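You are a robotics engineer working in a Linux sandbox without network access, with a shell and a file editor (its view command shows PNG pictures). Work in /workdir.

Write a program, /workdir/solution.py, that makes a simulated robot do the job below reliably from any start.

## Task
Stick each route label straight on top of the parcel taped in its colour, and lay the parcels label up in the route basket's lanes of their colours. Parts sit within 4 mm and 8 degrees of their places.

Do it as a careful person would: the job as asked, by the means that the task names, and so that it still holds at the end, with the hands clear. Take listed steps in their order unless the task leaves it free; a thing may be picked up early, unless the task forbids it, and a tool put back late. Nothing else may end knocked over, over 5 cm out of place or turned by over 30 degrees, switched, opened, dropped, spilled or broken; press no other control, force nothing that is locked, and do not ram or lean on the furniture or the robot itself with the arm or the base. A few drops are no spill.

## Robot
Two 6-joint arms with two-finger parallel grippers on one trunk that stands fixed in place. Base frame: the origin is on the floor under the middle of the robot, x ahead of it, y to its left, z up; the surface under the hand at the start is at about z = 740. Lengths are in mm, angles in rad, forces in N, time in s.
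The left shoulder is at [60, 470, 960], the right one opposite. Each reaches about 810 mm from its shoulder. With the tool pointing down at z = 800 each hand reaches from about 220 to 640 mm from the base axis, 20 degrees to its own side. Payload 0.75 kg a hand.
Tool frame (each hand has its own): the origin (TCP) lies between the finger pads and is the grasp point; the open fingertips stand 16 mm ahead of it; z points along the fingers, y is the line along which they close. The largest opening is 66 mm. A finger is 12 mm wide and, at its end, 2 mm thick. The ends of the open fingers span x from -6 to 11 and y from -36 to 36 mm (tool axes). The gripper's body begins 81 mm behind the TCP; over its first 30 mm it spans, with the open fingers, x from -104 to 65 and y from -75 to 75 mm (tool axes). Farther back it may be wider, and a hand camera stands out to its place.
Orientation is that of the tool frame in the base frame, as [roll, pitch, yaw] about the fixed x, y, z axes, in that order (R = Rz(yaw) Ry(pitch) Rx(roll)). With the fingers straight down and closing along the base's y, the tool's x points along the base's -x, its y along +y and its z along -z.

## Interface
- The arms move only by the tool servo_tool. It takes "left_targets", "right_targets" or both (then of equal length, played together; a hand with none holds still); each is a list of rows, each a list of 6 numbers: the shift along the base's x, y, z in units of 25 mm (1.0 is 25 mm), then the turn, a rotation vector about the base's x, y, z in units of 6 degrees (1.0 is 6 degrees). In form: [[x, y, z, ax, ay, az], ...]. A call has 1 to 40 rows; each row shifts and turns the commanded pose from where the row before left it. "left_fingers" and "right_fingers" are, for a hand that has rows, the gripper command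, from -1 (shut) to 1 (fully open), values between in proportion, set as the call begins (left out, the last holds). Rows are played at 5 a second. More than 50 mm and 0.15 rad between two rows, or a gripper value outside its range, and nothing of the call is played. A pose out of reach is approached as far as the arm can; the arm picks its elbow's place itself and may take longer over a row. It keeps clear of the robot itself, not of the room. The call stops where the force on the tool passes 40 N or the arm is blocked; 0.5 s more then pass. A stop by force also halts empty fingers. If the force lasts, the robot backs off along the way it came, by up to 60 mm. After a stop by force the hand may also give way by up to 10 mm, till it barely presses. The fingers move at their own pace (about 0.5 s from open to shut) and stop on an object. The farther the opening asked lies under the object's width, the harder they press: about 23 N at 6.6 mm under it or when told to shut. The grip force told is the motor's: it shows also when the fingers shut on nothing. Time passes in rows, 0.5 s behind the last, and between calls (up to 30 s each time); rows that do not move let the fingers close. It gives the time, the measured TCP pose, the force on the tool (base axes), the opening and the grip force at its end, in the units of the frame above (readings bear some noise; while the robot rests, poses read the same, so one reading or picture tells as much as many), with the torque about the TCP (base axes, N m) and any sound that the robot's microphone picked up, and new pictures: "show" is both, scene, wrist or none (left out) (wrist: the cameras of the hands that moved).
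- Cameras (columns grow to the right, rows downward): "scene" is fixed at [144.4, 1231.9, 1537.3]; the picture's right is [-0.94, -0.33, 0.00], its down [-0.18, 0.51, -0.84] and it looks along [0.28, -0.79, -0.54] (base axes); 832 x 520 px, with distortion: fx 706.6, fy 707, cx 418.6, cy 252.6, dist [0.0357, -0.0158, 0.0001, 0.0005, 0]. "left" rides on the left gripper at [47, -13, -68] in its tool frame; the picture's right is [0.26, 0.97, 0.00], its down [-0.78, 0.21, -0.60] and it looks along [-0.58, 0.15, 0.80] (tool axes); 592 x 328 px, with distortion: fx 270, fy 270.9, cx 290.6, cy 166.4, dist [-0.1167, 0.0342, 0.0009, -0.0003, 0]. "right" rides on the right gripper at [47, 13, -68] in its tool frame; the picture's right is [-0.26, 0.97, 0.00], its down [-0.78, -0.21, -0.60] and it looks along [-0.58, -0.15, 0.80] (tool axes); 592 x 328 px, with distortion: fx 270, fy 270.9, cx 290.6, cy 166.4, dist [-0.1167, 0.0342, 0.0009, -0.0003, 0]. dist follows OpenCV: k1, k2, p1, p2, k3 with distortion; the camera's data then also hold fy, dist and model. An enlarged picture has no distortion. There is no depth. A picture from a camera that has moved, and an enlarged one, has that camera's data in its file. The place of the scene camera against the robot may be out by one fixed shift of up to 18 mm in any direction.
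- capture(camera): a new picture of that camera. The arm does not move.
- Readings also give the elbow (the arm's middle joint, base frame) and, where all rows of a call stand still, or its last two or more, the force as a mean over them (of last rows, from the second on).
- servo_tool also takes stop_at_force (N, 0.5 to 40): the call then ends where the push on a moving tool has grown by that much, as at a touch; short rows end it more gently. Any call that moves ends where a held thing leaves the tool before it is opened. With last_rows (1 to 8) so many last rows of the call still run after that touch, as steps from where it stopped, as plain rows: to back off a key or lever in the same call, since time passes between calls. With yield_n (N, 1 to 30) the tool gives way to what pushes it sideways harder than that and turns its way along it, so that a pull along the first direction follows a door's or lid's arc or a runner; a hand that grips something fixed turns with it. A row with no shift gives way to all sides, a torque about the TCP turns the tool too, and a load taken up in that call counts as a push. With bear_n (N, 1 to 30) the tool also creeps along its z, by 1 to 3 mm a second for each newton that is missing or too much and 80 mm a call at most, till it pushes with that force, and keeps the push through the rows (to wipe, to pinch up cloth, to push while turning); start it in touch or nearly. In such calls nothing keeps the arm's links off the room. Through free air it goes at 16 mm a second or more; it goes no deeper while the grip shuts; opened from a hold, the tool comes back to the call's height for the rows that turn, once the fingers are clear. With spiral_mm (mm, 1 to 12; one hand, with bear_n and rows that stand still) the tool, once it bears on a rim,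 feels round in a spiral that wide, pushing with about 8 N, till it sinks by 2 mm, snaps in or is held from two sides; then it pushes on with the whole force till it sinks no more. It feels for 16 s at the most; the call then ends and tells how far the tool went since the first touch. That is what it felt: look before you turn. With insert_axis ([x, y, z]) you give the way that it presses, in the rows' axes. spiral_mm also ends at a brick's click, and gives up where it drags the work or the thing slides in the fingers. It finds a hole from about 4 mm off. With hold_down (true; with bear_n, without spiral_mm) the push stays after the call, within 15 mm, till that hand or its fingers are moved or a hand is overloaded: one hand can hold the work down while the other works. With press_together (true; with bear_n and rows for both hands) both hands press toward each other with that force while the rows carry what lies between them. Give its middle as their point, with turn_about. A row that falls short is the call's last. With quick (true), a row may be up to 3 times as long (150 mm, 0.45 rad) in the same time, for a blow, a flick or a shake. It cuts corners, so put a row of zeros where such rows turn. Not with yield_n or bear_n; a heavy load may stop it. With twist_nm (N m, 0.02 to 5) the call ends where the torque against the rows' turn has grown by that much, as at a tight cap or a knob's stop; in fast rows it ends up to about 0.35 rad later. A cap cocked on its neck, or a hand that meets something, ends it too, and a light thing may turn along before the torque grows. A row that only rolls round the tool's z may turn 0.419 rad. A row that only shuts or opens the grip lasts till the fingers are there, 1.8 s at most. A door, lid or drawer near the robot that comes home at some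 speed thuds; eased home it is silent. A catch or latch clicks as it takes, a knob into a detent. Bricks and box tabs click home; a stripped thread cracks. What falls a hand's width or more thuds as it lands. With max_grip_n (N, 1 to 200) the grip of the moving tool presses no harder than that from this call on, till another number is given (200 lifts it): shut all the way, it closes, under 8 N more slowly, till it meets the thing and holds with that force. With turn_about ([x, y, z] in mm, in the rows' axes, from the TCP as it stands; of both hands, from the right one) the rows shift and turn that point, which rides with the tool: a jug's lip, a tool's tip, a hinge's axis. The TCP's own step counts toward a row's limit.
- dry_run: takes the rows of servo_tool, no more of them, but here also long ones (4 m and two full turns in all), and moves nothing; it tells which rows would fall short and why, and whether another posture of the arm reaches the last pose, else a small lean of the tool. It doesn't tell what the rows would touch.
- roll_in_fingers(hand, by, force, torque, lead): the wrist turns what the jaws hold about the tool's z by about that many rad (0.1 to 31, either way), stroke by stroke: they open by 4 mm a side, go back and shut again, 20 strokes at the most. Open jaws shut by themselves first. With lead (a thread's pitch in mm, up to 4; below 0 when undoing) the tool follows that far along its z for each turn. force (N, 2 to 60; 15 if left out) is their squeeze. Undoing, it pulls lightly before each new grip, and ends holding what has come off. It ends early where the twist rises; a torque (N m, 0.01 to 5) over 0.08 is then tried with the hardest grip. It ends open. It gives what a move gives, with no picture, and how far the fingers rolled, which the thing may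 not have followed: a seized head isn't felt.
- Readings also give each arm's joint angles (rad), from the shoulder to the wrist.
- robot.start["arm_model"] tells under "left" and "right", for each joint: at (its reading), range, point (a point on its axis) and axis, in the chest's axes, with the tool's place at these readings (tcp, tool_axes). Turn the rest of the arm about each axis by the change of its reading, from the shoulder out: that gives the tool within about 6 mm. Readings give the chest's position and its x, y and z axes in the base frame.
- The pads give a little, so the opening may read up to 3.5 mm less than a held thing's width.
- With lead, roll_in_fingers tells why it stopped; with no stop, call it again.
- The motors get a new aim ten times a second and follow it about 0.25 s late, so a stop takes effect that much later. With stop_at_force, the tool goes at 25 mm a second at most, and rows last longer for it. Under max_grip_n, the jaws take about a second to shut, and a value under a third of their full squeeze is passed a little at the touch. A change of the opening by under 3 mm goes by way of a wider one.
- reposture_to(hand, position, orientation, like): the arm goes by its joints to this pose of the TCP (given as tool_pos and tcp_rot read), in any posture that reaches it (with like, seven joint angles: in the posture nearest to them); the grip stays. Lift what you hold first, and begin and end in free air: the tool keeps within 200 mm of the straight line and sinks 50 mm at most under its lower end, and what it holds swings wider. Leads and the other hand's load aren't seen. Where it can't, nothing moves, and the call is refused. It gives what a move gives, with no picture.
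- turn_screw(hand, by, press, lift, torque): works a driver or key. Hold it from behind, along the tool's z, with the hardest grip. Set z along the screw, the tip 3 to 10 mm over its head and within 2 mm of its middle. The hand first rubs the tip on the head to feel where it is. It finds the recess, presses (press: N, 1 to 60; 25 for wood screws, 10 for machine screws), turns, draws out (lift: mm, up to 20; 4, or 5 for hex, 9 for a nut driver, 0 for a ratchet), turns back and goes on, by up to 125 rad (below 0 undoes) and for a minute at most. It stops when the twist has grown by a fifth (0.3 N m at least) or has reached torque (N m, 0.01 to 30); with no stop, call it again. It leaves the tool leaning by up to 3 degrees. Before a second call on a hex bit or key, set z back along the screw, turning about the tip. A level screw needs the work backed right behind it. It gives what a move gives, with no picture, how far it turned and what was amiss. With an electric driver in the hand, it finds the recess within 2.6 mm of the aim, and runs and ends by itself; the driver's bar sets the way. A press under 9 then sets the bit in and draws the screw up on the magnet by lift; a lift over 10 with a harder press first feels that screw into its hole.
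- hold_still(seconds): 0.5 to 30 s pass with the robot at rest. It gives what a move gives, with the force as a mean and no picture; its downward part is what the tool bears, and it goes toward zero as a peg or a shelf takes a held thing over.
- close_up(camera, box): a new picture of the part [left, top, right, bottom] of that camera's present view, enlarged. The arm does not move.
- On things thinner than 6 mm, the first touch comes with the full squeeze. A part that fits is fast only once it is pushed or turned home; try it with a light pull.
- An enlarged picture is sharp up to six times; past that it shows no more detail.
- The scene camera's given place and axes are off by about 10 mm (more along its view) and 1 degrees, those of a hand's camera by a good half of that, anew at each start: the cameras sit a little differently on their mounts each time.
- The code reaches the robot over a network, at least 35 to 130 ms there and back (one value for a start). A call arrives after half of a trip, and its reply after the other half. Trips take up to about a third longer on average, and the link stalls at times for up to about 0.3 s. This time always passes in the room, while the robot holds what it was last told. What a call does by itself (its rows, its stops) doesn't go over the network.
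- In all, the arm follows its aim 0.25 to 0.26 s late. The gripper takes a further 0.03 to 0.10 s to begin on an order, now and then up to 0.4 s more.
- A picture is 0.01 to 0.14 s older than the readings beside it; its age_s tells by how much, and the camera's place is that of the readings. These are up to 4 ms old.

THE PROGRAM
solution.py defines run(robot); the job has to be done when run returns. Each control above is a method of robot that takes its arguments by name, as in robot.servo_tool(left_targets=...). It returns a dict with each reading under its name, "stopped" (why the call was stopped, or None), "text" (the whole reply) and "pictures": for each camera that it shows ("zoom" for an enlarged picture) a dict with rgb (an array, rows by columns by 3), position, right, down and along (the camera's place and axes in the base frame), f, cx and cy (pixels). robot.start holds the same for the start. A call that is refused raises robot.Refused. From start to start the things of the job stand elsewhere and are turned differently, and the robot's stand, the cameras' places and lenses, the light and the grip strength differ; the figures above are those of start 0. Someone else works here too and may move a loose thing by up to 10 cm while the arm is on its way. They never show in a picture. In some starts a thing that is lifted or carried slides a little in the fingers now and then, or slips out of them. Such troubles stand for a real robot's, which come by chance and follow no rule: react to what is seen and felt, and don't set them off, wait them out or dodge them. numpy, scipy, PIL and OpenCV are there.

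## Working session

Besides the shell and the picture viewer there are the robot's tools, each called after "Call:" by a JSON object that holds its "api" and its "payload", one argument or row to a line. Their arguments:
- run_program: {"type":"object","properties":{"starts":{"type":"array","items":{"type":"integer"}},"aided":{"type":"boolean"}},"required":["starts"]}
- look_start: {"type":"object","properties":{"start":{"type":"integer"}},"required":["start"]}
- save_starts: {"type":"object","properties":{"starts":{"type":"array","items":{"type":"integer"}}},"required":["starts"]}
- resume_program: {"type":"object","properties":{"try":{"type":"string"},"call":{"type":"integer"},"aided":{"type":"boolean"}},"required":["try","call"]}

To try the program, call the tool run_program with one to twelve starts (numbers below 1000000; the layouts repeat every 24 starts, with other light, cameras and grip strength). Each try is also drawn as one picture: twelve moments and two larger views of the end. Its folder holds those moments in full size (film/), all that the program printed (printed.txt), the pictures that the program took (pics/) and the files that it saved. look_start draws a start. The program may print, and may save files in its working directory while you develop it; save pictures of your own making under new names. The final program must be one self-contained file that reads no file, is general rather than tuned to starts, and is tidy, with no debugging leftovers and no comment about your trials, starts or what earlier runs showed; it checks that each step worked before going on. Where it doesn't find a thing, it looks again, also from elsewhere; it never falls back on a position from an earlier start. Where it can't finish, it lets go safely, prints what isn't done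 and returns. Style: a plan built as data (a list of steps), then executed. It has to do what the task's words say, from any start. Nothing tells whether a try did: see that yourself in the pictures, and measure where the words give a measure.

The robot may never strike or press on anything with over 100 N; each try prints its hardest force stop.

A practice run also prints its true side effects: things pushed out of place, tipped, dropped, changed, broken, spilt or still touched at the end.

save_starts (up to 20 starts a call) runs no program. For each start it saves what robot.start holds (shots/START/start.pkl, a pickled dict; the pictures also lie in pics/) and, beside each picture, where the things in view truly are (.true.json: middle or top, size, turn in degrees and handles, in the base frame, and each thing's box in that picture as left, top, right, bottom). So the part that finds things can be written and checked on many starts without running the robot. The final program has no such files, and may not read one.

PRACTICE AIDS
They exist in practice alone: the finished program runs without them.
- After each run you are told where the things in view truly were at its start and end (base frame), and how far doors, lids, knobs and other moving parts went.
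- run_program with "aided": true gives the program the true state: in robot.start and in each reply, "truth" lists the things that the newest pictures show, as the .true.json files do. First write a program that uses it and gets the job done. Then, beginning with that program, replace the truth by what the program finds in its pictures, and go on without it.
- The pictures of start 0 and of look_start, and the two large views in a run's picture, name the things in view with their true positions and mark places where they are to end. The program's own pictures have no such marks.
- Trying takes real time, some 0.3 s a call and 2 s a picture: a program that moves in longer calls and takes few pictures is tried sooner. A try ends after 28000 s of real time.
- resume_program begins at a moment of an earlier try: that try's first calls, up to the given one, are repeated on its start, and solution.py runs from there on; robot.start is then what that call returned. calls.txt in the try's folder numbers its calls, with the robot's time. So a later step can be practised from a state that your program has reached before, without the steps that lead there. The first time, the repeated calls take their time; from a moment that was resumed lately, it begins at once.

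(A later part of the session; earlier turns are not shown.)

```bash
cd /workdir && cat src/a_geom.py src/b_vision.py
```

```text
import collections
import copy
import functools
import itertools

import cv2
import numpy as np
from scipy.optimize import linear_sum_assignment
from scipy.spatial.distance import cdist
from scipy.spatial.transform import Rotation

# ---------------------------------------------------------------- the things of the job (mm)

TABLE = 740.0
PARCELS = {  # length, width, height; listed in the order of the leaflet
    "red": (108, 56, 50), "yellow": (104, 54, 42), "green": (110, 57, 56),
    "purple": (106, 55, 46), "orange": (102, 56, 53)}
TAPE_WIDTH = 24.0
LABEL = (78.0, 46.0)
BAND = (18.8, 37.0, 21.0)   # a label's colour band: from x, to x, half width
LINER = 75.4                # height of the labels on their dispenser
LABEL_PITCH = 61.0
LANE_PITCH = 74.0
RIM, SIGN, FLOOR = 44.0, 94.0, 4.0   # heights of the basket's rim, sign and floor
PAINT = {
    "red": (205, 45, 40), "yellow": (225, 190, 35), "green": (40, 135, 65),
    "purple": (115, 55, 165), "orange": (230, 118, 35), "card": (145, 112, 66),
    "blue": (22, 38, 140), "white": (225, 228, 232), "liner": (172, 200, 220),
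    "dark": (48, 52, 57), "table": (145, 148, 152)}
HUES = {  # hue and its tolerance (degrees), colourfulness against the bench's grey, purity in shade
    "red": (0, 6, 0.5, 0.8), "orange": (12, 6, 0.7, 0.88), "yellow": (33, 10, 1.1, 0.93),
    "green": (128, 14, 0.22, 0.7), "purple": (268, 20, 0.3, 0.7), "blue": (235, 10, 0.1, 0.9)}

# ---------------------------------------------------------------- geometry

UP = np.array([0.0, 0.0, 1.0])
SIDE = {"left": 1, "right": -1}
TIP = 16.0   # from the TCP to the fingertips


def unit(v):
    v = np.asarray(v, float)
    return v / np.maximum(np.linalg.norm(v, axis=-1, keepdims=True), 1e-9)


def frame(at=(0, 0, 0), turn=(0, 0, 0)):
    """A 4 x 4 pose from a place and a rotation vector in degrees."""
    T = np.eye(4)
    T[:3, :3] = Rotation.from_rotvec(turn, degrees=True).as_matrix()
    T[:3, 3] = at
    return T


def planar(x, y, z, yaw):
    return frame((x, y, z), (0, 0, yaw))


def apply(T, points):
    return np.asarray(points, float) @ T[:3, :3].T + T[:3, 3]


def inverse(T):
    return np.linalg.inv(T)


def yaw_of(T):
    return np.degrees(np.arctan2(T[1, 0], T[0, 0]))


def wrap(angle, period=360.0):
    return (angle + period / 2) % period - period / 2


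def turn_of(R):
    return Rotation.from_matrix(R[:3, :3]).as_rotvec(degrees=True)


def nudged(T, step, pivot=None):
    """T turned by step[3:] (degrees, base axes) about the pivot and shifted by step[:3]."""
    pivot = T[:3, 3] if pivot is None else pivot
    return frame(pivot + step[:3], step[3:]) @ frame(-pivot) @ T


def shifted(T, by):
    return frame(by) @ T


def between(A, B):
    """The step for nudged() that takes pose A to pose B."""
    return np.r_[B[:3, 3] - A[:3, 3], turn_of(B[:3, :3] @ A[:3, :3].T)]


def apart(A, B):
    """How far two poses lie apart, in mm or in fifths of a degree."""
    step = between(A, B)
    return max(np.linalg.norm(step[:3]), 5 * np.linalg.norm(step[3:]))


def pointing(at, heading, lean=0.0):
    """The tool with its fingers down, tipped by lean toward heading, closing across it."""
    return planar(*at, heading) @ frame(turn=(0, -lean, 0)) @ frame(turn=(0, 180, 0))


def joints_for(hand, T, branch):
    """The joint angles for a tool pose and how far they stay from their limits (rad).
    branch is the sign of the wrist's bend."""
    side = -SIDE[hand]
    wrist = T[:3, 3] - 200 * T[:3, 2] - (60, 470 * SIDE[hand], 960)
    upper, fore, offset = np.hypot(59.5, 300), 300.0, np.arctan2(59.5, 300)
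    bend = (wrist @ wrist - upper ** 2 - fore ** 2) / (2 * upper * fore)
    if abs(bend) >= 1:
        return None, 1 - abs(bend) - 0.2
    bend, waist = np.arccos(bend), np.arctan2(wrist[1], wrist[0])
    shoulder = (np.arctan2(np.hypot(*wrist[:2]), wrist[2]) - offset
                - np.arctan2(fore * np.sin(bend), upper + fore * np.cos(bend)))
    M = Rotation.from_euler("ZY", (waist, shoulder + bend + offset)).as_matrix().T @ T[:3, :3]
    roll = np.arctan2(branch * M[1, 2], branch * M[0, 2])
    pitch = branch * np.arccos(np.clip(M[2, 2], -1, 1))
    spin = np.arctan2(branch * M[2, 1], -branch * M[2, 0])
    q = np.array([side * waist, shoulder, 0, bend + offset, side * roll, pitch, side * spin])
    return q, min(1.22 - shoulder, bend - 0.2, 3.1 - q[3], 3.05 - abs(roll), 3.05 - abs(spin),
                  2.19 - pitch, pitch + 1.83, abs(pitch) - 0.1)


def pose_for(hand, joints):
    """The tool pose at these joint angles."""
    waist, shoulder, _, elbow, roll, pitch, spin = np.degrees(joints)
    side = -SIDE[hand]
    return (planar(60, 470 * SIDE[hand], 960, side * waist) @ frame(turn=(0, shoulder, 0))
            @ frame((59.5, 0, 300), (0, elbow, 0)) @ planar(0, 0, 300, side * roll)
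            @ frame(turn=(0, pitch, 0)) @ planar(0, 0, 200, side * spin))


def box(x, y, z):
    """A solid from three (low, high) pairs."""
    return np.array([x, y, z], float).T


# ---------------------------------------------------------------- pictures

def features(rgb):
    """Log brightness and two log colour ratios: their steps ignore gain and colour cast."""
    r, g, b = np.moveaxis(np.log(np.asarray(rgb, np.float32) + 12), -1, 0)
    return np.stack([(r + g + b) / 3, r - g, (r + g) / 2 - b], -1)


def smoothed(rgb):
    return cv2.GaussianBlur(features(rgb), (0, 0), 0.8)


def contrast(inside, outside, brightness=0.0):
    """Weights that score the feature step from one paint to another as 1."""
    step = features(PAINT[inside]) - features(PAINT[outside])
    weights = step * (brightness, 1, 1)
    return weights / (weights @ step)


class View:
    """One picture with its camera. pose has the picture's right, down and along as axes."""

    def __init__(self, picture):
        self.rgb = picture["rgb"]
        self.size = np.array(self.rgb.shape[1::-1])
        self.image = smoothed(self.rgb)
        self.focal = np.array([picture["f"], picture.get("fy", picture["f"])])
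        self.centre = np.array([picture["cx"], picture["cy"]])
        self.dist = np.asarray(picture.get("dist", np.zeros(5)), float)
        self.pose = frame(picture["position"])
        axes = np.column_stack([picture[k] for k in ("right", "down", "along")])
        self.pose[:3, :3] = Rotation.from_matrix(axes).as_matrix()
        self.pivot = self.pose[:3, 3].copy()
        self.doubt = np.array([12, 12, 12, 1, 1, 1], float)
        self.hidden = np.zeros(self.rgb.shape[:2], np.uint8)

    def project(self, points):
        """Pixels and depths of points."""
        c = (points - self.pose[:3, 3]) @ self.pose[:3, :3]
        depth = np.maximum(c[..., 2], 1.0)
        x, y = c[..., 0] / depth, c[..., 1] / depth
        if self.dist.any():
            k1, k2, p1, p2 = self.dist[:4]
            r2 = np.minimum(x * x + y * y, 4.0)
            gain = 1 + k1 * r2 + k2 * r2 * r2
            x, y = (x * gain + 2 * p1 * x * y + p2 * (r2 + 2 * x * x),
                    y * gain + 2 * p2 * x * y + p1 * (r2 + 2 * y * y))
        return np.stack([x, y], -1) * self.focal + self.centre, depth

    def onto_level(self, pixels, z):
        """Where the rays through pixels meet the level z."""
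        flat = (np.asarray(pixels, float) - self.centre) / self.focal
        flat = cv2.undistortPoints(flat.reshape(-1, 1, 2), np.eye(3), self.dist).reshape(-1, 2)
        rays = np.c_[flat, np.ones(len(flat))] @ self.pose[:3, :3].T
        eye = self.pose[:3, 3]
        return eye + rays * ((z - eye[2]) / np.minimum(rays[:, 2:], -1e-3))

    def shows(self, pixels):
        inside = ((pixels > 3) & (pixels < self.size - 4)).all(-1)
        at = np.clip(pixels, 0, self.size - 1).astype(int)
        return inside & (self.hidden[at[..., 1], at[..., 0]] == 0)

    def sample(self, pixels):
        """Features at an (n, m, 2) array of pixels."""
        return cv2.remap(self.image, pixels.astype(np.float32), None, cv2.INTER_LINEAR,
                         borderMode=cv2.BORDER_REPLICATE)

    def hide(self, points, margin=3):
        """Mark the outline of a convex body as hidden."""
        pixels, depth = self.project(points)
        if (depth > 8).sum() >= 3:
            hull = cv2.convexHull(np.clip(pixels[depth > 8], -4000, 4000).astype(np.int32))
            cv2.fillConvexPoly(self.hidden, hull, 1)
            cv2.polylines(self.hidden, [hull], True, 1, 2 * margin + 1)

    def tints(self):
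        """Hue, saturation and value in linear light, balanced on the grey parts of the picture.
        Glare on the tape adds white, which changes neither hue nor saturation times value."""
        linear = (cv2.GaussianBlur(self.rgb.astype(np.float32), (0, 0), 0.7) / 255) ** 2.2
        light = self.image[..., 0]
        grey = (np.linalg.norm(self.image[..., 1:], axis=-1) < 0.3) & (light > np.median(light))
        white = np.median(linear[grey], axis=0) if grey.any() else np.float32(0.25)
        return cv2.cvtColor(linear / white, cv2.COLOR_RGB2HSV)

    def painted(self, paint, pixel=None):
        """Which pixels, or whether one, has a paint. Yellow has the hue of card, but is purer
        or stronger."""
        tints = self.tints if pixel is None else self.tints[round(pixel[1]), round(pixel[0])]
        (hue, tolerance, least, pure), (h, s, v) = HUES[paint], np.moveaxis(tints, -1, 0)
        strong = (s * v > least) | ((s > pure) & (s * v > least / 2))
        return (np.abs(wrap(h - hue)) < tolerance) & strong & (s > 0.25)

    def blobs(self, paint):
        """The pixels of each patch of a paint, the largest first."""
        mask = (self.painted(paint) & (self.hidden == 0)).astype(np.uint8)
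        mask = cv2.morphologyEx(mask, cv2.MORPH_OPEN, np.ones((2, 2)))
        count, marks, stats, _ = cv2.connectedComponentsWithStats(mask)
        order = sorted(range(1, count), key=lambda i: -stats[i, cv2.CC_STAT_AREA])
        return [np.argwhere(marks == i)[:, ::-1] for i in order[:12] if stats[i, cv2.CC_STAT_AREA] >= 8]


# ---------------------------------------------------------------- shapes as coloured edges

def edge(a, b, out, weights, faces=(), radius=0.0, room=4.0, spacing=5.0, fine=False):
    """Samples along an edge from a to b. out points from its inside paint to its outside one;
    room is how wide both paints are at least. With one face normal the edge shows while that
    face does; with two it is an outline, rounded by radius, and shows while just one of them
    does. Fine edges repeat too closely to be sought from afar."""
    a, b = np.asarray(a, float), np.asarray(b, float)
    count = max(1, round(np.linalg.norm(b - a) / spacing))
    normals = list(faces) + [(0, 0, 0)] * (2 - len(faces))
    row = np.r_[unit(b - a), unit(out), weights, normals[0], normals[1], radius, room, fine]
    return np.c_[a + np.outer((np.arange(count) + 0.5) / count, b - a), np.tile(row, (count, 1))]


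def patch(middle, half_u, half_v, weights, trim=0.85, **options):
    """The four edges of a painted rectangle that faces along half_u x half_v."""
    middle, u, v = (np.asarray(p, float) for p in (middle, half_u, half_v))
    return [edge(middle + a - trim * b, middle + a + trim * b, a, weights,
                 [unit(np.cross(u, v))], **options) for a, b in ((u, v), (-u, v), (v, u), (-v, u))]


UNSURE, KNOWN = np.array([30, 30, 0, 0, 0, 10.0]), np.array([1.5, 1.5, 0, 0, 0, 1.2])


class Thing:
    """A rigid shape: its pose, how unsure that is (mm, degrees), its edges, its solids, and
    marks (paint, point) by whose colours it is told from its like."""

    def __init__(self, name, pose, edges=(), solids=(), marks=(), doubt=UNSURE):
        self.name, self.pose, self.solids, self.marks = name, pose, list(solids), list(marks)
        self.edges = np.vstack([np.zeros((0, 21)), *edges])
        self.doubt = np.array(doubt, float)
        self.match, self.found, self.sought = 0.0, 0, 0

    @property
    def at(self):
        return self.pose[:3, 3]

    def guessed_at(self, pose):
        guess = copy.copy(self)
        guess.pose, guess.doubt = pose, UNSURE
        return guess

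    def hides(self, eye, points, pose=None):
        """Which of the points lie behind this thing, seen from the eye."""
        back = inverse(self.pose if pose is None else pose)
        eye, rays = apply(back, eye), (points - eye) @ back[:3, :3].T
        rays = np.where(np.abs(rays) < 1e-6, 1e-6, rays)
        hidden = np.zeros(len(points), bool)
        for solid in self.solids:
            cuts = (solid[:, None] - eye) / rays
            enter, leave = cuts.min(0).max(-1), cuts.max(0).min(-1)
            hidden |= (enter < leave) & (leave > 0) & ((1 - enter) * np.linalg.norm(rays, axis=-1) > 11)
        return hidden

    def rate(self, hits, across, fine):
        """Note how many edge samples were found, and their share along the weaker direction."""
        self.found, self.sought = int(hits.sum()), len(hits)
        share, endwise = self.found / max(self.sought, 1), np.abs(across @ self.pose[:3, 1]) < 0.6
        self.match = min((hits[group].sum() + 4 * share) / (group.sum() + 4)
                         for group in (endwise & ~fine, ~endwise & ~fine))

    def has_its_colours(self, view, others=()):
        points = apply(self.pose, [point for _, point in self.marks])
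        pixels = view.project(points)[0]
        seen = view.shows(pixels)
        for other in [self, *others]:
            seen &= ~other.hides(view.pose[:3, 3], points)
        right = [view.painted(paint, pixel) for (paint, _), pixel, ok in zip(self.marks, pixels, seen) if ok]
        return len(right) > 0 and np.mean(right) > 0.45

    def outline(self, view, others=(), pose=None):
        """The edge samples that face the camera: points, outward directions across the line
        of sight, weights, room and fineness."""
        pose = self.pose if pose is None else pose
        eye, e = apply(inverse(pose), view.pose[:3, 3]), self.edges
        sight = unit(eye - e[:, :3])
        first, second = (sight * e[:, 12:15]).sum(1), (sight * e[:, 15:18]).sum(1)
        seen = np.where(e[:, 15:18].any(1), first * second < 0,
                        (first > 0.2) | ~e[:, 12:15].any(1))
        across = np.cross(e[:, 3:6], sight)
        seen &= np.linalg.norm(across, axis=1) > 0.3
        across = unit(across) * np.sign((across * e[:, 6:9]).sum(1))[:, None]
        points = apply(pose, e[:, :3] + across * e[:, 18:19])
        seen &= ~self.hides(view.pose[:3, 3], points, pose)
        for other in others:
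            if other.name != self.name:
                seen &= ~other.hides(view.pose[:3, 3], points)
        slant = np.where(e[:, 18] > 0, 1.0, np.abs((across * e[:, 6:9]).sum(1)))
        return (points[seen], across[seen] @ pose[:3, :3].T, e[seen, 9:12], (e[:, 19] * slant)[seen],
                e[seen, 20] > 0)


def moved(edges, T):
    e = np.vstack(edges).copy()
    e[:, :3] = apply(T, e[:, :3])
    for k in (3, 6, 12, 15):
        e[:, k:k + 3] = e[:, k:k + 3] @ T[:3, :3].T
    return e


# ---------------------------------------------------------------- fitting shapes to a picture

def search(view, thing, reach, turns, others=(), step=4.0):
    """Move a thing to the level shift and the turn (a yaw or a rotation vector) at which its
    edges match the picture best."""
    grid = np.arange(-round(reach / step), round(reach / step) + 1) * step
    shifts = np.array([(x, y, 0) for x in grid for y in grid if np.hypot(x, y) <= reach + 1])
    best, best_pose = 0.0, thing.pose
    for turn in turns:
        pose = nudged(thing.pose, np.r_[0, 0, 0, turn * (UP if np.ndim(turn) == 0 else 1)])
        points, across, weights, _, fine = thing.outline(view, others, pose)
        pick = np.flatnonzero(~fine & (view.shows(view.project(points)[0]) | (reach > 60)))
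        stride = len(pick) // 160 + 1
        pick = pick[::stride]
        if not len(pick):
            continue
        inner, outer = (view.project(shifts[:, None] + points[pick] + k * 0.8 * step * across[pick])[0]
                        for k in (-1, 1))
        scores = ((view.sample(inner) - view.sample(outer)) * weights[pick]).sum(-1)
        total = stride * (np.clip(scores, -0.5, 0.8) * (view.shows(inner) & view.shows(outer))).sum(1)
        if total.max() > best:
            best, best_pose = total.max(), shifted(pose, shifts[total.argmax()])
    thing.pose = best_pose


def find_edges(view, thing, others, reach):
    """Look across each visible edge sample, reach mm to either side. Gives the samples' points,
    outward directions, fineness and scales (pixels a mm), and the offsets found (mm or nan)."""
    points, across, weights, room, fine = thing.outline(view, others)
    pixels, depth = view.project(points)
    normals = view.project(points + across)[0] - pixels
    keep = view.shows(pixels) & (depth > 20) & ~(fine & (reach > 3.5))
    points, across, weights, room, fine, pixels, normals = (
        a[keep] for a in (points, across, weights, room, fine, pixels, normals))
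    scale = np.linalg.norm(normals, axis=1)
    if not len(points):
        return points, across, fine, scale, scale
    span = np.maximum(reach * scale, 2.5)
    ticks = np.linspace(-1, 1, 41)
    line = pixels[:, None] + unit(normals)[:, None] * np.outer(span, ticks)[..., None]
    gap = unit(normals) * np.clip(np.minimum(0.5 * room * scale, 0.2 * span), 1.3, None)[:, None]
    inner, outer = line - gap[:, None], line + gap[:, None]
    score = ((view.sample(inner) - view.sample(outer)) * weights[:, None]).sum(-1)
    score *= view.shows(inner) & view.shows(outer)
    peak = (np.clip(score, 0, None) * np.exp(-0.7 * ticks ** 2)).argmax(1)
    rows = np.arange(len(peak))
    strength = score[rows, peak]
    near = np.abs(ticks - ticks[peak, None]) * span[:, None] <= 2 * np.linalg.norm(gap, axis=1)[:, None]
    mass = np.clip(score - 0.6 * strength[:, None], 0, None) * near
    offset = (mass * ticks).sum(1) / np.maximum(mass.sum(1), 1e-9) * span / scale
    offset[(strength < 0.22) | (np.abs(ticks[peak]) == 1)] = np.nan
    return points, across, fine, scale, offset


def fit(view, things, others=(), reaches=(7, 5, 3.5, 2.5, 2, 2)):
    """Adjust the camera and the things together, each within its doubt, so that the things'
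    edges lie on those of the picture. Each thing gets the share and count of edges matched."""
    bodies = [view, *things]
    doubts = np.concatenate([body.doubt for body in bodies])
    free, total = doubts > 0, np.zeros(len(doubts))
    for reach in reaches:
        rows, offsets, noises = [np.zeros((0, len(doubts)))], [np.zeros(0)], [np.zeros(0)]
        for k, thing in enumerate(things, 1):
            points, across, fine, scale, offset = find_edges(view, thing, [*things, *others], reach)
            noise = np.hypot(0.35, 0.5 / scale)
            thing.rate(np.abs(offset) < 2.5 * noise, across, fine)
            got = ~np.isnan(offset)
            points, across, row = points[got], across[got], np.zeros((got.sum(), len(doubts)))
            for index, sign, pivot in ((0, -1, view.pivot), (k, 1, thing.at)):
                row[:, 6 * index:6 * index + 6] = sign * np.c_[across, np.radians(np.cross(points - pivot, across))]
            rows.append(row), offsets.append(offset[got]), noises.append(noise[got])
        J, offset, noise = np.vstack(rows)[:, free], np.concatenate(offsets), np.concatenate(noises)
        prior, step = 1 / doubts[free] ** 2, np.zeros(free.sum())
        for tolerance in np.geomspace(reach, 0.25 * reach, 5):
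            miss = (offset - J @ step) / np.maximum(tolerance, 1.5 * noise)
            weight = 1 / (1 + miss ** 2) ** 2 / (2.5 * np.maximum(noise, 0.12 * reach)) ** 2
            normal = J.T @ (J * weight[:, None]) + np.diag(prior)
            step = np.linalg.solve(normal, J.T @ (weight * offset) - prior * total[free])
        steps = np.zeros(len(doubts))
        steps[free] = step
        total += steps
        view.pose = nudged(view.pose, steps[:6], view.pivot)
        view.pivot = view.pivot + steps[:3]
        for k, thing in enumerate(things, 1):
            thing.pose = nudged(thing.pose, steps[6 * k:6 * k + 6])



def fit_anew(view, things, others=()):
    """Seek fitted things once more nearby, in case they have caught on the wrong edges."""
    doubtful = [thing for thing in things if thing.match < 0.8]
    for thing in doubtful:
        search(view, thing, 14, [0], [*things, *others], step=2)
    if doubtful:
        fit(view, things, others, (3.5, 2.5, 2, 2))
```

```bash
cd /workdir && cat src/c_models.py src/d_find.py
```

```text
# ---------------------------------------------------------------- the shapes of the job

def band_edges(colour):
    """A label's colour band, in the label's frame: x runs from the tab toward the band."""
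    start, end, half = BAND
    return patch(((start + end) / 2, 0, 0), ((end - start) / 2, 0, 0), (0, half, 0),
                 contrast(colour, "white", 0.3), room=2.5, spacing=4)


def make_label(colour, pose, flat_from=-LABEL[0] / 2):
    """A label on a parcel, as far as it lies flat."""
    x, y, white = LABEL[0] / 2, LABEL[1] / 2, contrast("white", "card", 1.0)
    edges = band_edges(colour) + [edge((flat_from + 2, s * y, 0), (x - 2, s * y, 0), (0, s, 0), white,
                                       [UP], room=2, spacing=4, fine=True) for s in (1, -1)]
    edges += [edge((end, 2 - y, 0), (end, y - 2, 0), (end, 0, 0), white, [UP], room=2, spacing=4, fine=True)
              for end in (x, -x) if end >= flat_from]
    return Thing(colour + " label", pose, edges, [box((-x, x), (-y, y), (-0.2, 0))],
                 [(colour, (28, k, 0)) for k in (-14, -7, 0, 7, 14)])


def make_parcel(colour, pose, covered=False, label=None):
    """A parcel about the middle of its top, x along its tape. A label may cover the tape; label
    is its pose on the parcel once that is known."""
    length, width, height = PARCELS[colour]
    radius, tape, bare = 2.0, TAPE_WIDTH / 2, 44 * covered
    half, middle = np.array([length, width, height]) / 2 - radius, np.array([0, 0, -height / 2])
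    card, axes, edges = contrast("card", "table"), np.eye(3), []
    for along, (i, j) in ((0, (1, 2)), (1, (0, 2)), (2, (0, 1))):
        for si, sj in itertools.product((1, -1), repeat=2):
            faces = (si * axes[i], sj * axes[j])
            line, reach = middle + half * (faces[0] + faces[1]), half[along] - 2
            spans = [(-reach, -tape - 2), (tape + 2, reach)] if along == 1 else [(-reach, reach)]
            edges += [edge(line + a * axes[along], line + b * axes[along], faces[0] + faces[1], card,
                           faces, radius, 3.5 if covered else 5, 3 if along == 1 else 5) for a, b in spans]
    for sx in (1, -1):
        edges.append(edge((sx * half[0], 2 - tape, -radius), (sx * half[0], tape - 2, -radius), (sx, 0, 1),
                          contrast(colour, "table"), [(sx, 0, 0), UP], radius, 5, 3))
    weights = contrast(colour, "card", 1.0 if colour in ("yellow", "orange") else 0.3)
    marks = [(colour, (x, 0, 0)) for x in np.linspace(-47, 47, 11) if abs(x) >= bare]
    for sx, sy in itertools.product((1, -1), repeat=2):
        x, y = sx * length / 2, sy * tape
        edges.append(edge((sx * bare, y, 0), (x - 2 * sx, y, 0), (0, sy, 0), weights, [UP], room=8))
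        edges.append(edge((x, y, -3), (x, y, -0.55 * height), (0, sy, 0), weights, [(sx, 0, 0)], room=8))
    if label is not None:
        stuck = make_label(colour, label)
        edges.append(moved([stuck.edges], label))
        marks += [(colour, apply(label, point)) for _, point in stuck.marks]
    solid = box((-length / 2, length / 2), (-width / 2, width / 2), (-height, 0))
    parcel = Thing(colour, pose, edges, [solid], marks)
    parcel.covered = covered
    return parcel


def lane_offset(colour):
    return (2 - list(PARCELS).index(colour)) * LANE_PITCH


def make_basket(pose):
    """The basket about the middle of its underside, x toward its sign."""
    edges, blue, dividers = [], contrast("blue", "table"), np.arange(-1.5, 2) * LANE_PITCH
    corner = [(54 + 20 * np.cos(a), 176.4 + 20 * np.sin(a)) for a in np.radians([0, 30, 60, 90])]
    for sx, sy in itertools.product((1, -1), repeat=2):
        ring = np.array([(74, 0), *corner, (0, 196.4)]) * (sx, sy)
        for a, b in zip(ring, ring[1:]):
            out = unit(np.cross((*(b - a), 0), UP)) * sx * sy
            edges.append(edge((*a, 38.7), (*b, 38.7), out, blue, [UP, out - 0.35 * UP], 4.4, room=8,
                              spacing=8 if a[0] == b[0] else 4))
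        edges.append(edge((62 * sx, 0, 1), (62 * sx, 170 * sy, 1), (sx, 0, -1), blue,
                          [(sx, 0, -0.35)], room=8, spacing=12, fine=True))
    for x, z, out, face in ((67.5, RIM, (-1, 0, -1), (-1, 0, 0)), (67.5, SIGN, (-1, 0, 1), (1, 0, 0))):
        edges.append(edge((x, -170, z), (x, 170, z), out, contrast("white", "blue"), [face], spacing=12))
    for colour in PARCELS:
        edges += patch((67.5, lane_offset(colour), 58.5), (0, 0, 9.9), (0, 30.5, 0),
                       contrast(colour, "white", 0.3))
    for x, y in itertools.product(np.arange(-3, 4, 2) * 11.63, np.arange(-10, 11) * 16.31):
        if np.abs(y - dividers).min() > 7:
            edges += patch((x, y, 2), (4.4, 0, 0), (0, 4, 0), contrast("table", "blue"), room=3,
                           spacing=9, fine=True)
    walls = [box((-78, -64), (-200, 200), (0, RIM)), box((64, 78), (-200, 200), (0, RIM)),
             box((-78, 78), (-200, -186), (0, RIM)), box((-78, 78), (186, 200), (0, RIM)),
             box((67, 72), (-192, 192), (0, SIGN))]
    return Thing("basket", pose, edges, walls + [box((-66, 66), (y - 2, y + 2), (0, 30)) for y in dividers],
                 [("blue", (-73, y, RIM - 1)) for y in range(-160, 161, 40)])


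def make_dispenser(pose, slots):
    """The dispenser about the middle of its row of labels, x away from their tabs.
    slots tells how far along y the label of each colour lies."""
    dark, liner = contrast("dark", "table", 1.0) * (1, 0, 0), contrast("liner", "dark", 1.0)
    tab, back, half = contrast("white", "table", 1.0), -LABEL[0] / 2, LABEL[1] / 2
    edges = []
    for colour, y in slots.items():
        edges += [moved(band_edges(colour), frame((0, y, 0))),
                  edge((back, y - half + 2, 0), (back, y + half - 2, 0), (-1, 0, 0), tab, [UP], room=2.5)]
        edges += [edge((back + 2, y + s * half, 0), (-16, y + s * half, 0), (0, s, 0), tab, [UP], room=2)
                  for s in (1, -1)]
    for y in np.arange(-150, 151, 5):
        if all(abs(y - slot) > half + 8 for slot in slots.values()):
            edges.append(edge((-7.5, y - 2, 0), (-7.5, y + 2, 0), (-1, 0, 0), liner, [UP], fine=True))
    edges += [edge((80.5, -150, -1.6), (80.5, 150, -1.6), (1, 0, 0), liner, [UP], room=3, spacing=10, fine=True),
              edge((-4, -148, -LINER), (-4, 148, -LINER), (-1, 0, -1), dark, [(-1, 0, 0)], spacing=12)]
    for s in (1, -1):
        edges += [edge((-5, 152 * s, 0), (76, 152 * s, 0), (0, s, 0), liner, [UP], room=3, spacing=10),
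                  edge((0, 154 * s, -LINER), (80, 154 * s, -LINER), (0, s, -1), dark, [(0, s, 0)], spacing=12)]
        edges += [edge((x, 154 * s, 3 - LINER), (x, 154 * s, -8), (out, s, 0), dark,
                       [(out, 0, 0), (0, s, 0)], spacing=10) for x, out in ((-4, -1), (84, 1))]
    solids = [box((-4, 84), (-154, 154), (-LINER, -1)), box((-14, -4), (-154, 154), (-6, -1))]
    solids += [box((back, -14), (y - half, y + half), (-1, 0)) for y in slots.values()]
    dispenser = Thing("dispenser", pose, edges, solids, [(colour, (28, y, 0)) for colour, y in slots.items()])
    dispenser.slots = slots
    return dispenser


def make_fingers(width):
    """The edges of both fingers that the hand's own camera sees, in the tool frame."""
    edges, dark = [], contrast("dark", "table", 1.0) * (1, 0, 0)
    for s in (1, -1):
        outer, inner = np.array([7.3, s * (width / 2 + 2.5), TIP]), np.array([-2.3, s * width / 2, TIP])
        for start, slope, out in ((outer, np.array([0.21, 0.42 * s, -1]), (1, s, 0)),
                                  (inner, np.array([-0.35, 0.09 * s, -1]), (-1, -s, 0))):
            edges.append(edge(start + 1.5 * slope, start + 28 * slope, out, dark, spacing=1.5, room=3))
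        edges.append(edge(inner + (1, 0, 0), inner + (8, 0, 0), (0, -s, 0.1), dark, spacing=0.8, room=3))
    return Thing("fingers", np.eye(4), edges, doubt=np.zeros(6))


def finger_section(width, side, back):
    """The corners of a finger's cross-section, so far back from its tip."""
    xs = (max(-2.3 - 0.38 * back, -30), min(7.3 + 0.25 * back, 27))
    ys = (width / 2, width / 2 + min(2.5 + 0.43 * back, 30))
    return np.array([(x, side * y, TIP - back) for x in xs for y in ys])


HAND_BODY = [box((-43, 27), (-75, 75), (-97, -73)), box((-120, -30), (-22, 22), (-135, -93)),
             box((27, 65), (-30, 30), (-100, -68)), box((-35, 35), (-35, 35), (-230, -97))]


@functools.lru_cache(maxsize=None)
def hand_points(width):
    """Points all over a hand with its fingers that far open, in the tool frame."""
    points = []
    for side, back in itertools.product((1, -1), [0, 5, 10, 16, 23, 31, 40, 50, 62, 75]):
        corners = finger_section(width, side, back)
        points += [corners, (corners[:2] + corners[2:]) / 2]
    for low, high in HAND_BODY:
        grid = np.array(list(itertools.product(
            *(np.linspace(a, b, int((b - a) / 16) + 2) for a, b in zip(low, high)))))
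        points.append(grid[((grid == low) | (grid == high)).sum(1) >= 2])
    return np.vstack(points)


def solid_points(solid, spacing=12.0):
    """Points along the edges of a solid."""
    grid = np.array(list(itertools.product(
        *(np.linspace(a, b, int((b - a) / spacing) + 2) for a, b in solid.T))))
    return grid[((grid == solid[0]) | (grid == solid[1])).sum(1) >= 2]


def clearance(points, things):
    """How near the points come to any of the things (mm; below 0 inside one)."""
    least = 1000.0
    for thing in things:
        local = apply(inverse(thing.pose), points)
        for low, high in thing.solids:
            gaps = np.maximum(low - local, local - high)
            least = min(least, (np.linalg.norm(np.maximum(gaps, 0), axis=1) + np.minimum(gaps.max(1), 0)).min())
    return least
# ---------------------------------------------------------------- finding things anywhere in a picture

def on_bench(point):
    return 150 < point[0] < 850 and abs(point[1]) < 800


def spread_of(points):
    """The middle, the long way (degrees) and the length of level points."""
    middle, sides, turn = cv2.minAreaRect(points[:, :2].astype(np.float32))
    return np.array(middle), turn + 90 * (sides[1] > sides[0]), max(sides)


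def parcel_guesses(view, colour):
    level = TABLE + PARCELS[colour][2]
    for blob in view.blobs(colour):
        middle, yaw, length = spread_of(view.onto_level(blob, level))
        if on_bench(middle) and 35 < length < 230:
            yield make_parcel(colour, planar(*middle, level, yaw)), 36, np.arange(-30, 31, 7.5)


def labelled_guesses(view, parcel):
    """A label leaves too little of the tape to tell which way its parcel lies."""
    level = TABLE + PARCELS[parcel.name][2]
    for blob in view.blobs(parcel.name)[:6]:
        middle, _, length = spread_of(view.onto_level(blob, level))
        if on_bench(middle) and 15 < length < 120:
            yield parcel.guessed_at(planar(*middle, level, 0)), 64, np.arange(0, 360, 10)


def basket_guesses(view):
    for blob in view.blobs("blue")[:2]:
        middle, yaw, length = spread_of(view.onto_level(blob, TABLE + 30))
        if on_bench(middle) and length > 200:
            for turn, end in itertools.product((90, -90), (1, -1)):
                pose = planar(*middle, TABLE, yaw + turn) @ frame((0, end * (length / 2 - 200), 0))
                yield make_basket(pose), 40, np.arange(-12, 13, 2)


def dispenser_guesses(view):
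    """Rows of five evenly spaced spots, one of each colour."""
    spots = [np.array([view.onto_level(blob, TABLE + LINER).mean(0) for blob in view.blobs(colour)])
             for colour in PARCELS]
    if not all(len(found) for found in spots):
        return
    offsets, rows = np.arange(2, -3, -1) * LABEL_PITCH, []
    for a, b in itertools.permutations(np.vstack(spots), 2):
        if a[1] > b[1] and on_bench(a) and abs(np.linalg.norm(a - b) - 4 * LABEL_PITCH) < 24:
            misses = np.array([cdist(found, np.linspace(a, b, 5)).min(0) for found in spots])
            order = linear_sum_assignment(misses)
            pose = planar(*(a + b) / 2, np.degrees(np.arctan2(b[0] - a[0], a[1] - b[1])))
            rows.append((misses[order].max(), pose @ frame((-np.mean(BAND[:2]), 0, 0)), offsets[order[1]]))
    for miss, pose, slots in sorted(rows, key=lambda row: row[0])[:3]:
        if miss < 16:
            yield make_dispenser(pose, dict(zip(PARCELS, slots))), 12, (-3, 0, 3)


def best_guess(view, guesses, others=()):
    """The guess that fits the picture best, if it fits well. The camera is left as it was."""
    fitted = []
    for thing, reach, turns in guesses:
        search(view, thing, reach, turns, others)
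        seen_from = copy.copy(view)
        fit(seen_from, [thing], others)
        fit_anew(seen_from, [thing], others)
        if thing.match > 0.55 and thing.found >= 35 and thing.has_its_colours(seen_from, others):
            place = view.onto_level([seen_from.project(thing.at)[0]], thing.at[2])[0]
            thing.pose = shifted(thing.pose, place - thing.at)
            fitted.append(thing)
    return max(fitted, key=lambda thing: thing.match * thing.found, default=None)
```

```bash
cd /workdir && cat src/e_hands.py
```

```text
# ---------------------------------------------------------------- cameras and hands

class Trouble(Exception):
    """A step did not work out. The plan is taken up again at it, or so many steps back."""

    def __init__(self, reason, back=0):
        super().__init__(reason)
        self.back = back


class Eye:
    """A camera. error leads from its pose as read to its pose on the map of the bench."""

    def __init__(self, bench, name):
        self.bench, self.robot, self.name = bench, bench.robot, name
        self.error, self.lens = np.zeros(6), np.eye(4)
        self.doubt = np.array([10, 10, 10, 0.8, 0.8, 0.8])
        self.load = None

    @property
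    def read(self):
        return frame(self.robot.start["pictures"]["scene"]["position"])

    @property
    def pose(self):
        return nudged(self.read, self.error)

    def view(self, part=None):
        """A new picture, or an enlarged part, placed on the map and with the arms masked out."""
        reply = (self.robot.capture(camera=self.name) if part is None
                 else self.robot.close_up(camera=self.name, box=part))
        view = View(reply["pictures"][self.name if part is None else "zoom"])
        view.mount = self.lens @ inverse(self.read) @ view.pose
        view.pose, view.pivot, view.doubt = self.pose @ view.mount, self.pose[:3, 3], self.doubt
        for hand in self.bench.hands:
            for hull in hand.hulls(fingers_only=hand is self):
                view.hide(hull)
        return view

    def adopt(self, view):
        """Take over where a fitted picture says that the camera is."""
        self.error = between(self.read, view.pose @ inverse(view.mount))
        self.doubt = np.array([3, 3, 3, 0.2, 0.2, 0.2])


class Hand(Eye):
    """An arm with its gripper and camera. load is the thing it holds, at grasp in its frame."""
    LOST = np.array([14, 14, 10, 3, 3, 2.5])
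    SURE = np.array([4, 4, 3, 1.2, 1.2, 1.2])
    LADEN = np.array([2, 2, 1.5, 0.3, 0.3, 0.4])

    def __init__(self, bench, name):
        super().__init__(bench, name)
        self.doubt, self.grasp, self.sure_at = self.LOST, np.eye(4), None
        self.errors = []             # poses as read, each with the error found there
        self.turning = np.zeros(7)    # the side to which each joint last turned

    def sense(self, what):
        return self.bench.reading[f"{self.name}_{what}"]

    @property
    def read(self):
        pose = frame(self.sense("tool_pos"))
        pose[:3, :3] = Rotation.from_euler("xyz", self.sense("tcp_rot")).as_matrix()
        return pose

    @property
    def width(self):
        return self.sense("width")

    @property
    def joints(self):
        return np.array(self.sense("joint angles"))

    @property
    def has_parcel(self):
        return self.load is not None and self.load.name in PARCELS

    def hulls(self, fingers_only):
        """The convex parts of the hand and arm, as points on the map."""
        parts = [np.vstack([finger_section(self.width, side, back) for back in backs])
                 for side in (1, -1) for backs in ((0, 20, 45), (45, 55, 65, 75, 90))]
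        if fingers_only:
            return [apply(self.pose, part) for part in parts]
        parts = [apply(self.pose, part) for part in parts + [solid_points(s, 80) for s in HAND_BODY]]
        joints = [(60, 470 * SIDE[self.name], 900), self.sense("elbow"), apply(self.pose, (0, 0, -200))]
        cube = solid_points(box((-38, 38), (-38, 38), (-38, 38)), 80)
        return parts + [np.vstack([cube + a, cube + b]) for a, b in zip(joints, joints[1:])]

    def calibrate(self):
        """Find how the camera sits on the hand from where it sees the fingers."""
        view = self.view()
        view.hidden[:] = 0
        view.image = smoothed(np.dstack([view.rgb.max(-1)] * 3))   # the dark blue basket turns light
        mount, fits = inverse(self.lens) @ view.mount, []
        for depth in range(-12, 13, 4):
            fingers, trial = make_fingers(self.width), copy.copy(view)
            fingers.pose, trial.pose = shifted(inverse(mount), (0, 0, depth)), np.eye(4)
            search(trial, fingers, 18, [0], step=1.5)
            trial.pose, fingers.pose = inverse(fingers.pose), np.eye(4)
            trial.pivot, trial.doubt = trial.pose[:3, 3].copy(), np.array([30, 30, 30, 0.6, 0.6, 0.6])
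            fit(trial, [fingers], reaches=(3, 2, 1.5, 1, 1))
            fits.append((fingers.found, fingers.match, trial.pose))
        _, match, pose = max(fits, key=lambda entry: entry[0])
        if match > 0.7:
            self.lens = pose @ inverse(mount)
        return match > 0.7

    def view(self, part=None):
        near = self.sure_at is not None and apart(self.sure_at, self.read) < 80
        self.doubt = self.LADEN if self.has_parcel else self.SURE if near else self.LOST
        return super().view(part)

    def adopt(self, view):
        super().adopt(view)
        self.sure_at = self.read
        if not self.has_parcel:
            self.errors.append((self.sure_at, self.error))
        self.carry()

    def recall(self, goal):
        """Take the error that the hand had when it was nearest to a pose."""
        goal = nudged(goal, -self.error)
        if self.errors and apart(self.sure_at, goal) > 60:
            self.sure_at, self.error = min(self.errors[::-1], key=lambda entry: apart(entry[0], goal) // 25)

    def forget(self):
        """Fall back on the hand's usual error, and be unsure of it."""
        if self.errors:
            self.error = np.median([error for _, error in self.errors], axis=0)
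        self.errors, self.sure_at = [], None
        self.carry()

    def carry(self):
        if self.load:
            self.load.pose = self.pose @ self.grasp

    def margin(self, pose, branch=1):
        """How far the joints stay from their limits at a pose of the map."""
        return joints_for(self.name, nudged(pose, -self.error), branch)[1]

    def body(self):
        """Points all over the hand and what it holds, in the tool frame."""
        held = [apply(self.grasp, solid_points(solid)) for solid in self.load.solids] if self.load else []
        return np.vstack([hand_points(round(self.width)), *held])

    def servo(self, rows, **options):
        """Play rows of mm and degrees; tells whether they were cut short."""
        for first in range(0, len(rows), 40):
            targets = (np.array(rows[first:first + 40]) / (25, 25, 25, 6, 6, 6)).tolist()
            self.bench.reading = self.robot.servo_tool(**{f"{self.name}_targets": targets}, **options)
            self.carry()
            if self.bench.reading["stopped"]:
                return True
        return False

    def lead(self, joints):
        """How far the command has to run ahead of the tool to overcome the joints' friction."""
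        pose = pose_for(self.name, joints)
        lever = np.linalg.norm(pose[:2, 3] - 100 * pose[:2, 2] - (60, 470 * SIDE[self.name]))
        friction = np.array([4, 0.023 * lever, 0, 7.5, 4, 3, 3.5]) / 1000
        return between(pose, pose_for(self.name, joints + friction * self.turning))

    def rows_along(self, poses, pace):
        """The rows that lead straight from each pose to the next, at pace mm a row."""
        def joints_at(pose, otherwise):
            joints = joints_for(self.name, nudged(pose, -self.error), np.sign(self.joints[5]))[0]
            return otherwise if joints is None else joints

        rows, joints = [], joints_at(poses[0], self.joints)
        lead = self.lead(joints)
        for a, b in zip(poses, poses[1:]):
            step, count = between(a, b), int(apart(a, b) / pace) + 1
            for k in range(1, count + 1):
                following = joints_at(nudged(a, step * k / count), joints)
                self.turning = np.clip(self.turning + (following - joints) / 0.001, -1, 1)
                joints, before, lead = following, lead, self.lead(following)
                rows.append(step / count + lead - before)
        return np.array(rows)

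    def move(self, *poses, pace=30.0, **options):
        """Go straight through the poses; tells whether it was cut short."""
        return self.servo(self.rows_along([self.pose, *poses], pace), **options)

    def follow(self, poses):
        """Step from pose to pose, each time making up for where the last step ended."""
        for a, b in zip(poses, poses[1:]):
            rows = self.rows_along([a, b], 3)
            self.servo(rows + 0.8 * between(self.pose, a) / len(rows))
            print('      follow',between(b,self.pose))

    def reach(self, *poses, pace=30.0, within=2.0):
        """Move, then make up for what the soft joints fell short."""
        for _ in range(3):
            stopped = self.move(*poses, pace=pace)
            poses, rest = poses[-1:], between(self.pose, poses[-1])
            if stopped or (pace < 20 and np.linalg.norm(rest[:3]) > 10):
                raise Trouble(f"the {self.name} hand was held up on its way")
            if np.linalg.norm(rest[:3]) < within and np.linalg.norm(rest[3:]) < within:
                return

    def rise(self, height, pace=12.0):
        self.move(shifted(self.pose, UP * height), pace=pace)

    def set_width(self, width, rows=3):
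        self.servo([np.zeros(6)] * rows, **{f"{self.name}_fingers": float(np.clip(width / 33 - 1, -1, 1))})

    def way_is_free(self, goal, branch):
        """Whether the straight way to a pose is clear of things and smooth for the joints."""
        step, joints, body = between(self.pose, goal), self.joints, self.body()
        count = int(apart(self.pose, goal) / 20) + 1
        obstacles = self.bench.obstacles(self.load)
        needed = min(20, *(clearance(apply(end, body), obstacles) - 1 for end in (self.pose, goal)))
        for k in range(1, count + 1):
            pose = nudged(self.pose, step * k / count)
            following, margin = joints_for(self.name, nudged(pose, -self.error), branch)
            if (margin < 0 or np.abs(following - joints).max() > 0.4
                    or clearance(apply(pose, body), obstacles) < needed):
                return False
            joints = following
        return True

    def raised(self, pose, above):
        """The pose, lifted till hand and load are that far above the tallest thing."""
        lowest = apply(pose, self.body())[:, 2].min()
        return shifted(pose, UP * max(0, TABLE + SIGN + above - lowest))

    def travel(self, goal, branch=1, within=4.0):
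        """Go to a pose: straight if the way is free, else over the top of everything."""
        free = self.way_is_free(goal, branch)
        self.recall(goal)
        if not free:
            self.clear(25)
            high = self.raised(goal, 25)
            if not self.way_is_free(high, branch):
                self.clear(60)
                high = self.raised(goal, 60)
                self.reposture(high, branch)
            if apart(self.pose, goal) > 15:
                self.reach(high, within=15)
        self.reach(goal, within=within)

    def clear(self, above):
        """Rise till hand and load are that far above the tallest thing."""
        height = self.raised(self.pose, above)[2, 3] - self.pose[2, 3]
        if height > 5:
            self.rise(height, pace=20)

    def reposture(self, pose, branch, splits=2):
        """Go to a pose by the joints, in stages if the robot finds no direct way."""
        joints = joints_for(self.name, nudged(pose, -self.error), branch)[0]
        if joints is None:
            raise Trouble(f"a place is out of the {self.name} hand's reach")
        goal, turning = pose_for(self.name, joints), np.sign(joints - self.joints)
        try:
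            self.bench.reading = self.robot.reposture_to(
                hand=self.name, position=goal[:3, 3].tolist(), like=joints.tolist(),
                orientation=Rotation.from_matrix(goal[:3, :3]).as_euler("xyz").tolist())
        except self.robot.Refused:
            if not splits:
                raise
            middle = (joints + self.joints) / 2
            self.reposture(self.raised(pose_for(self.name, middle), 80), np.sign(middle[5]), splits - 1)
            self.reposture(pose, branch, splits - 1)
        self.turning = turning
        self.carry()


# ---------------------------------------------------------------- the map of the bench

SHOULDERS = Thing("shoulders", np.eye(4), solids=[box((0, 120), (y - 60, y + 60), (800, 1200)) for y in (470, -470)])
TILTS = [np.array(turn) for turn in itertools.product((0, -3, 3), repeat=3)]


class Bench:
    """Where everything is, kept up to date from the pictures."""

    def __init__(self, robot):
        self.robot, self.reading, self.things, self.anchored = robot, robot.start, {}, False
        self.missing, self.last_view = set(), None
        self.scene = Eye(self, "scene")
        self.hands = self.left, self.right = Hand(self, "left"), Hand(self, "right")

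    def standing(self):
        return [thing for thing in self.things.values() if all(thing is not hand.load for hand in self.hands)]

    def obstacles(self, *besides):
        """What a hand has to keep clear of. A leaflet leans behind the basket."""
        things = [SHOULDERS, *(thing for thing in self.standing() if thing not in besides)]
        if "basket" in self.things:
            behind = frame(self.things["basket"].at + (95, 0, 0), (0, 22, 0))
            things.append(Thing("leaflet", behind, solids=[box((0, 200), (-400, 300), (-50, 290))]))
        return things

    def register(self, eye, view):
        """Fit the camera to the things of the map; gives those that are seen in their places,
        and those that are plainly not."""
        loads = [hand.load for hand in self.hands if hand.load]
        things = [thing for thing in self.standing()
                  if view.shows(view.project(thing.outline(view, loads)[0])[0]).sum() >= 15]
        trial, reaches = copy.copy(view), (5, 3.5, 2.5, 2, 2)
        if things and view.doubt[0] > 5:
            pivot = frame(view.pivot)
            together = Thing("all", pivot, [moved([t.edges], inverse(pivot) @ t.pose) for t in things])
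            search(view, together, 40 if self.anchored else 60, TILTS if eye is not self.scene else [0], loads, step=5)
            trial.pose = pivot @ inverse(together.pose) @ view.pose
            trial.pivot = (trial.pose @ inverse(view.mount))[:3, 3]
            reaches = (12, 9, 7, *reaches)
        before = [thing.pose for thing in things]
        fit(trial, things, loads, reaches)
        for thing, pose in zip(things, before):
            thing.pose = pose
        seen = [thing for thing in things if thing.match > 0.5 and thing.found >= 12]
        if sum(thing.found for thing in seen) < 35:
            return [], []
        view.pose, view.pivot = trial.pose, trial.pivot
        fit(view, seen, loads + [thing for thing in things if thing not in seen], (3.5, 2.5, 2, 2))
        return seen, [thing for thing in things if thing.sought > 45 and thing.match < 0.3]

    def guesses(self, view, name):
        """Where a thing may be in a picture: about its last place first, then by its colour."""
        known = self.things.get(name)
        if known:
            for reach in (36, 120):
                yield [(known.guessed_at(known.pose), reach, np.arange(-3, 4) * (7.5 if name in PARCELS else 3))]
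        if name in PARCELS:
            yield labelled_guesses(view, known) if known and known.covered else parcel_guesses(view, name)
        else:
            yield basket_guesses(view) if name == "basket" else dispenser_guesses(view)

    def look(self, eye, *names, part=None):
        """Take a picture and update the map from it; gives the named things that were not seen."""
        view = eye.view(part)
        if eye is not self.scene and eye.has_parcel:
            self.check_load(eye, view)
        seen, absent = self.register(eye, view)
        if eye is self.scene:
            names = [*names, *(thing.name for thing in absent if thing.name not in names)]
        for name in names:
            if self.things.get(name) in seen:
                continue
            for guesses in self.guesses(view, name):
                thing = best_guess(view, guesses, seen)
                if thing:
                    self.things[name] = thing
                    seen.append(thing)
                    break
        if any(thing.doubt[0] > KNOWN[0] for thing in seen):
            fit(view, seen, [hand.load for hand in self.hands if hand.load])
        for thing in seen:
            thing.doubt = KNOWN
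        if seen:
            eye.adopt(view)
        if len(seen) > 1 and eye is not self.scene and not self.anchored:
            self.anchor(-eye.error[:3] * (1, 1, 0), eye)
        self.last_view, self.last_seen = view, seen
        self.missing = (self.missing | set(names)) - {thing.name for thing in seen}
        return [name for name in names if self.things.get(name) not in seen]

    def remake(self, thing):
        """Put a new shape of a thing on the map."""
        thing.doubt = KNOWN
        self.things[thing.name] = thing

    def anchor(self, shift, hand):
        """Shift the map, which came from the far scene camera, to where a hand finds things."""
        for thing in self.things.values():
            thing.pose = shifted(thing.pose, shift)
        for eye in (self.scene, hand):
            eye.error[:3] += shift
        for other in self.hands:
            other.errors = [(other.sure_at, other.error)] * (other is hand)
        self.anchored = True

    def see(self, eye, *names):
        """Look, and make sure that these things are about where the map has them."""
        before = [self.things[name].pose for name in names]
        anchored, missed = self.anchored, self.look(eye, *names)
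        if missed:
            raise Trouble(f"the {eye.name} camera does not see the {missed[0]} where it was")
        for name, pose in zip(names, before):
            if anchored and np.linalg.norm(between(pose, self.things[name].pose)) > 18:
                raise Trouble(f"the {name} has been moved")
        return self.last_view

    def check_load(self, hand, view):
        """Measure how a parcel sits in the fingers."""
        parcel, still = copy.copy(hand.load), copy.copy(view)
        still.doubt, parcel.doubt = np.zeros(6), np.array([5, 5, 4, 3, 3, 3.0])
        fit(still, [parcel])
        if parcel.match > 0.5:
            hand.grasp = inverse(hand.pose) @ parcel.pose
            hand.carry()
        return parcel.match > 0.5
```

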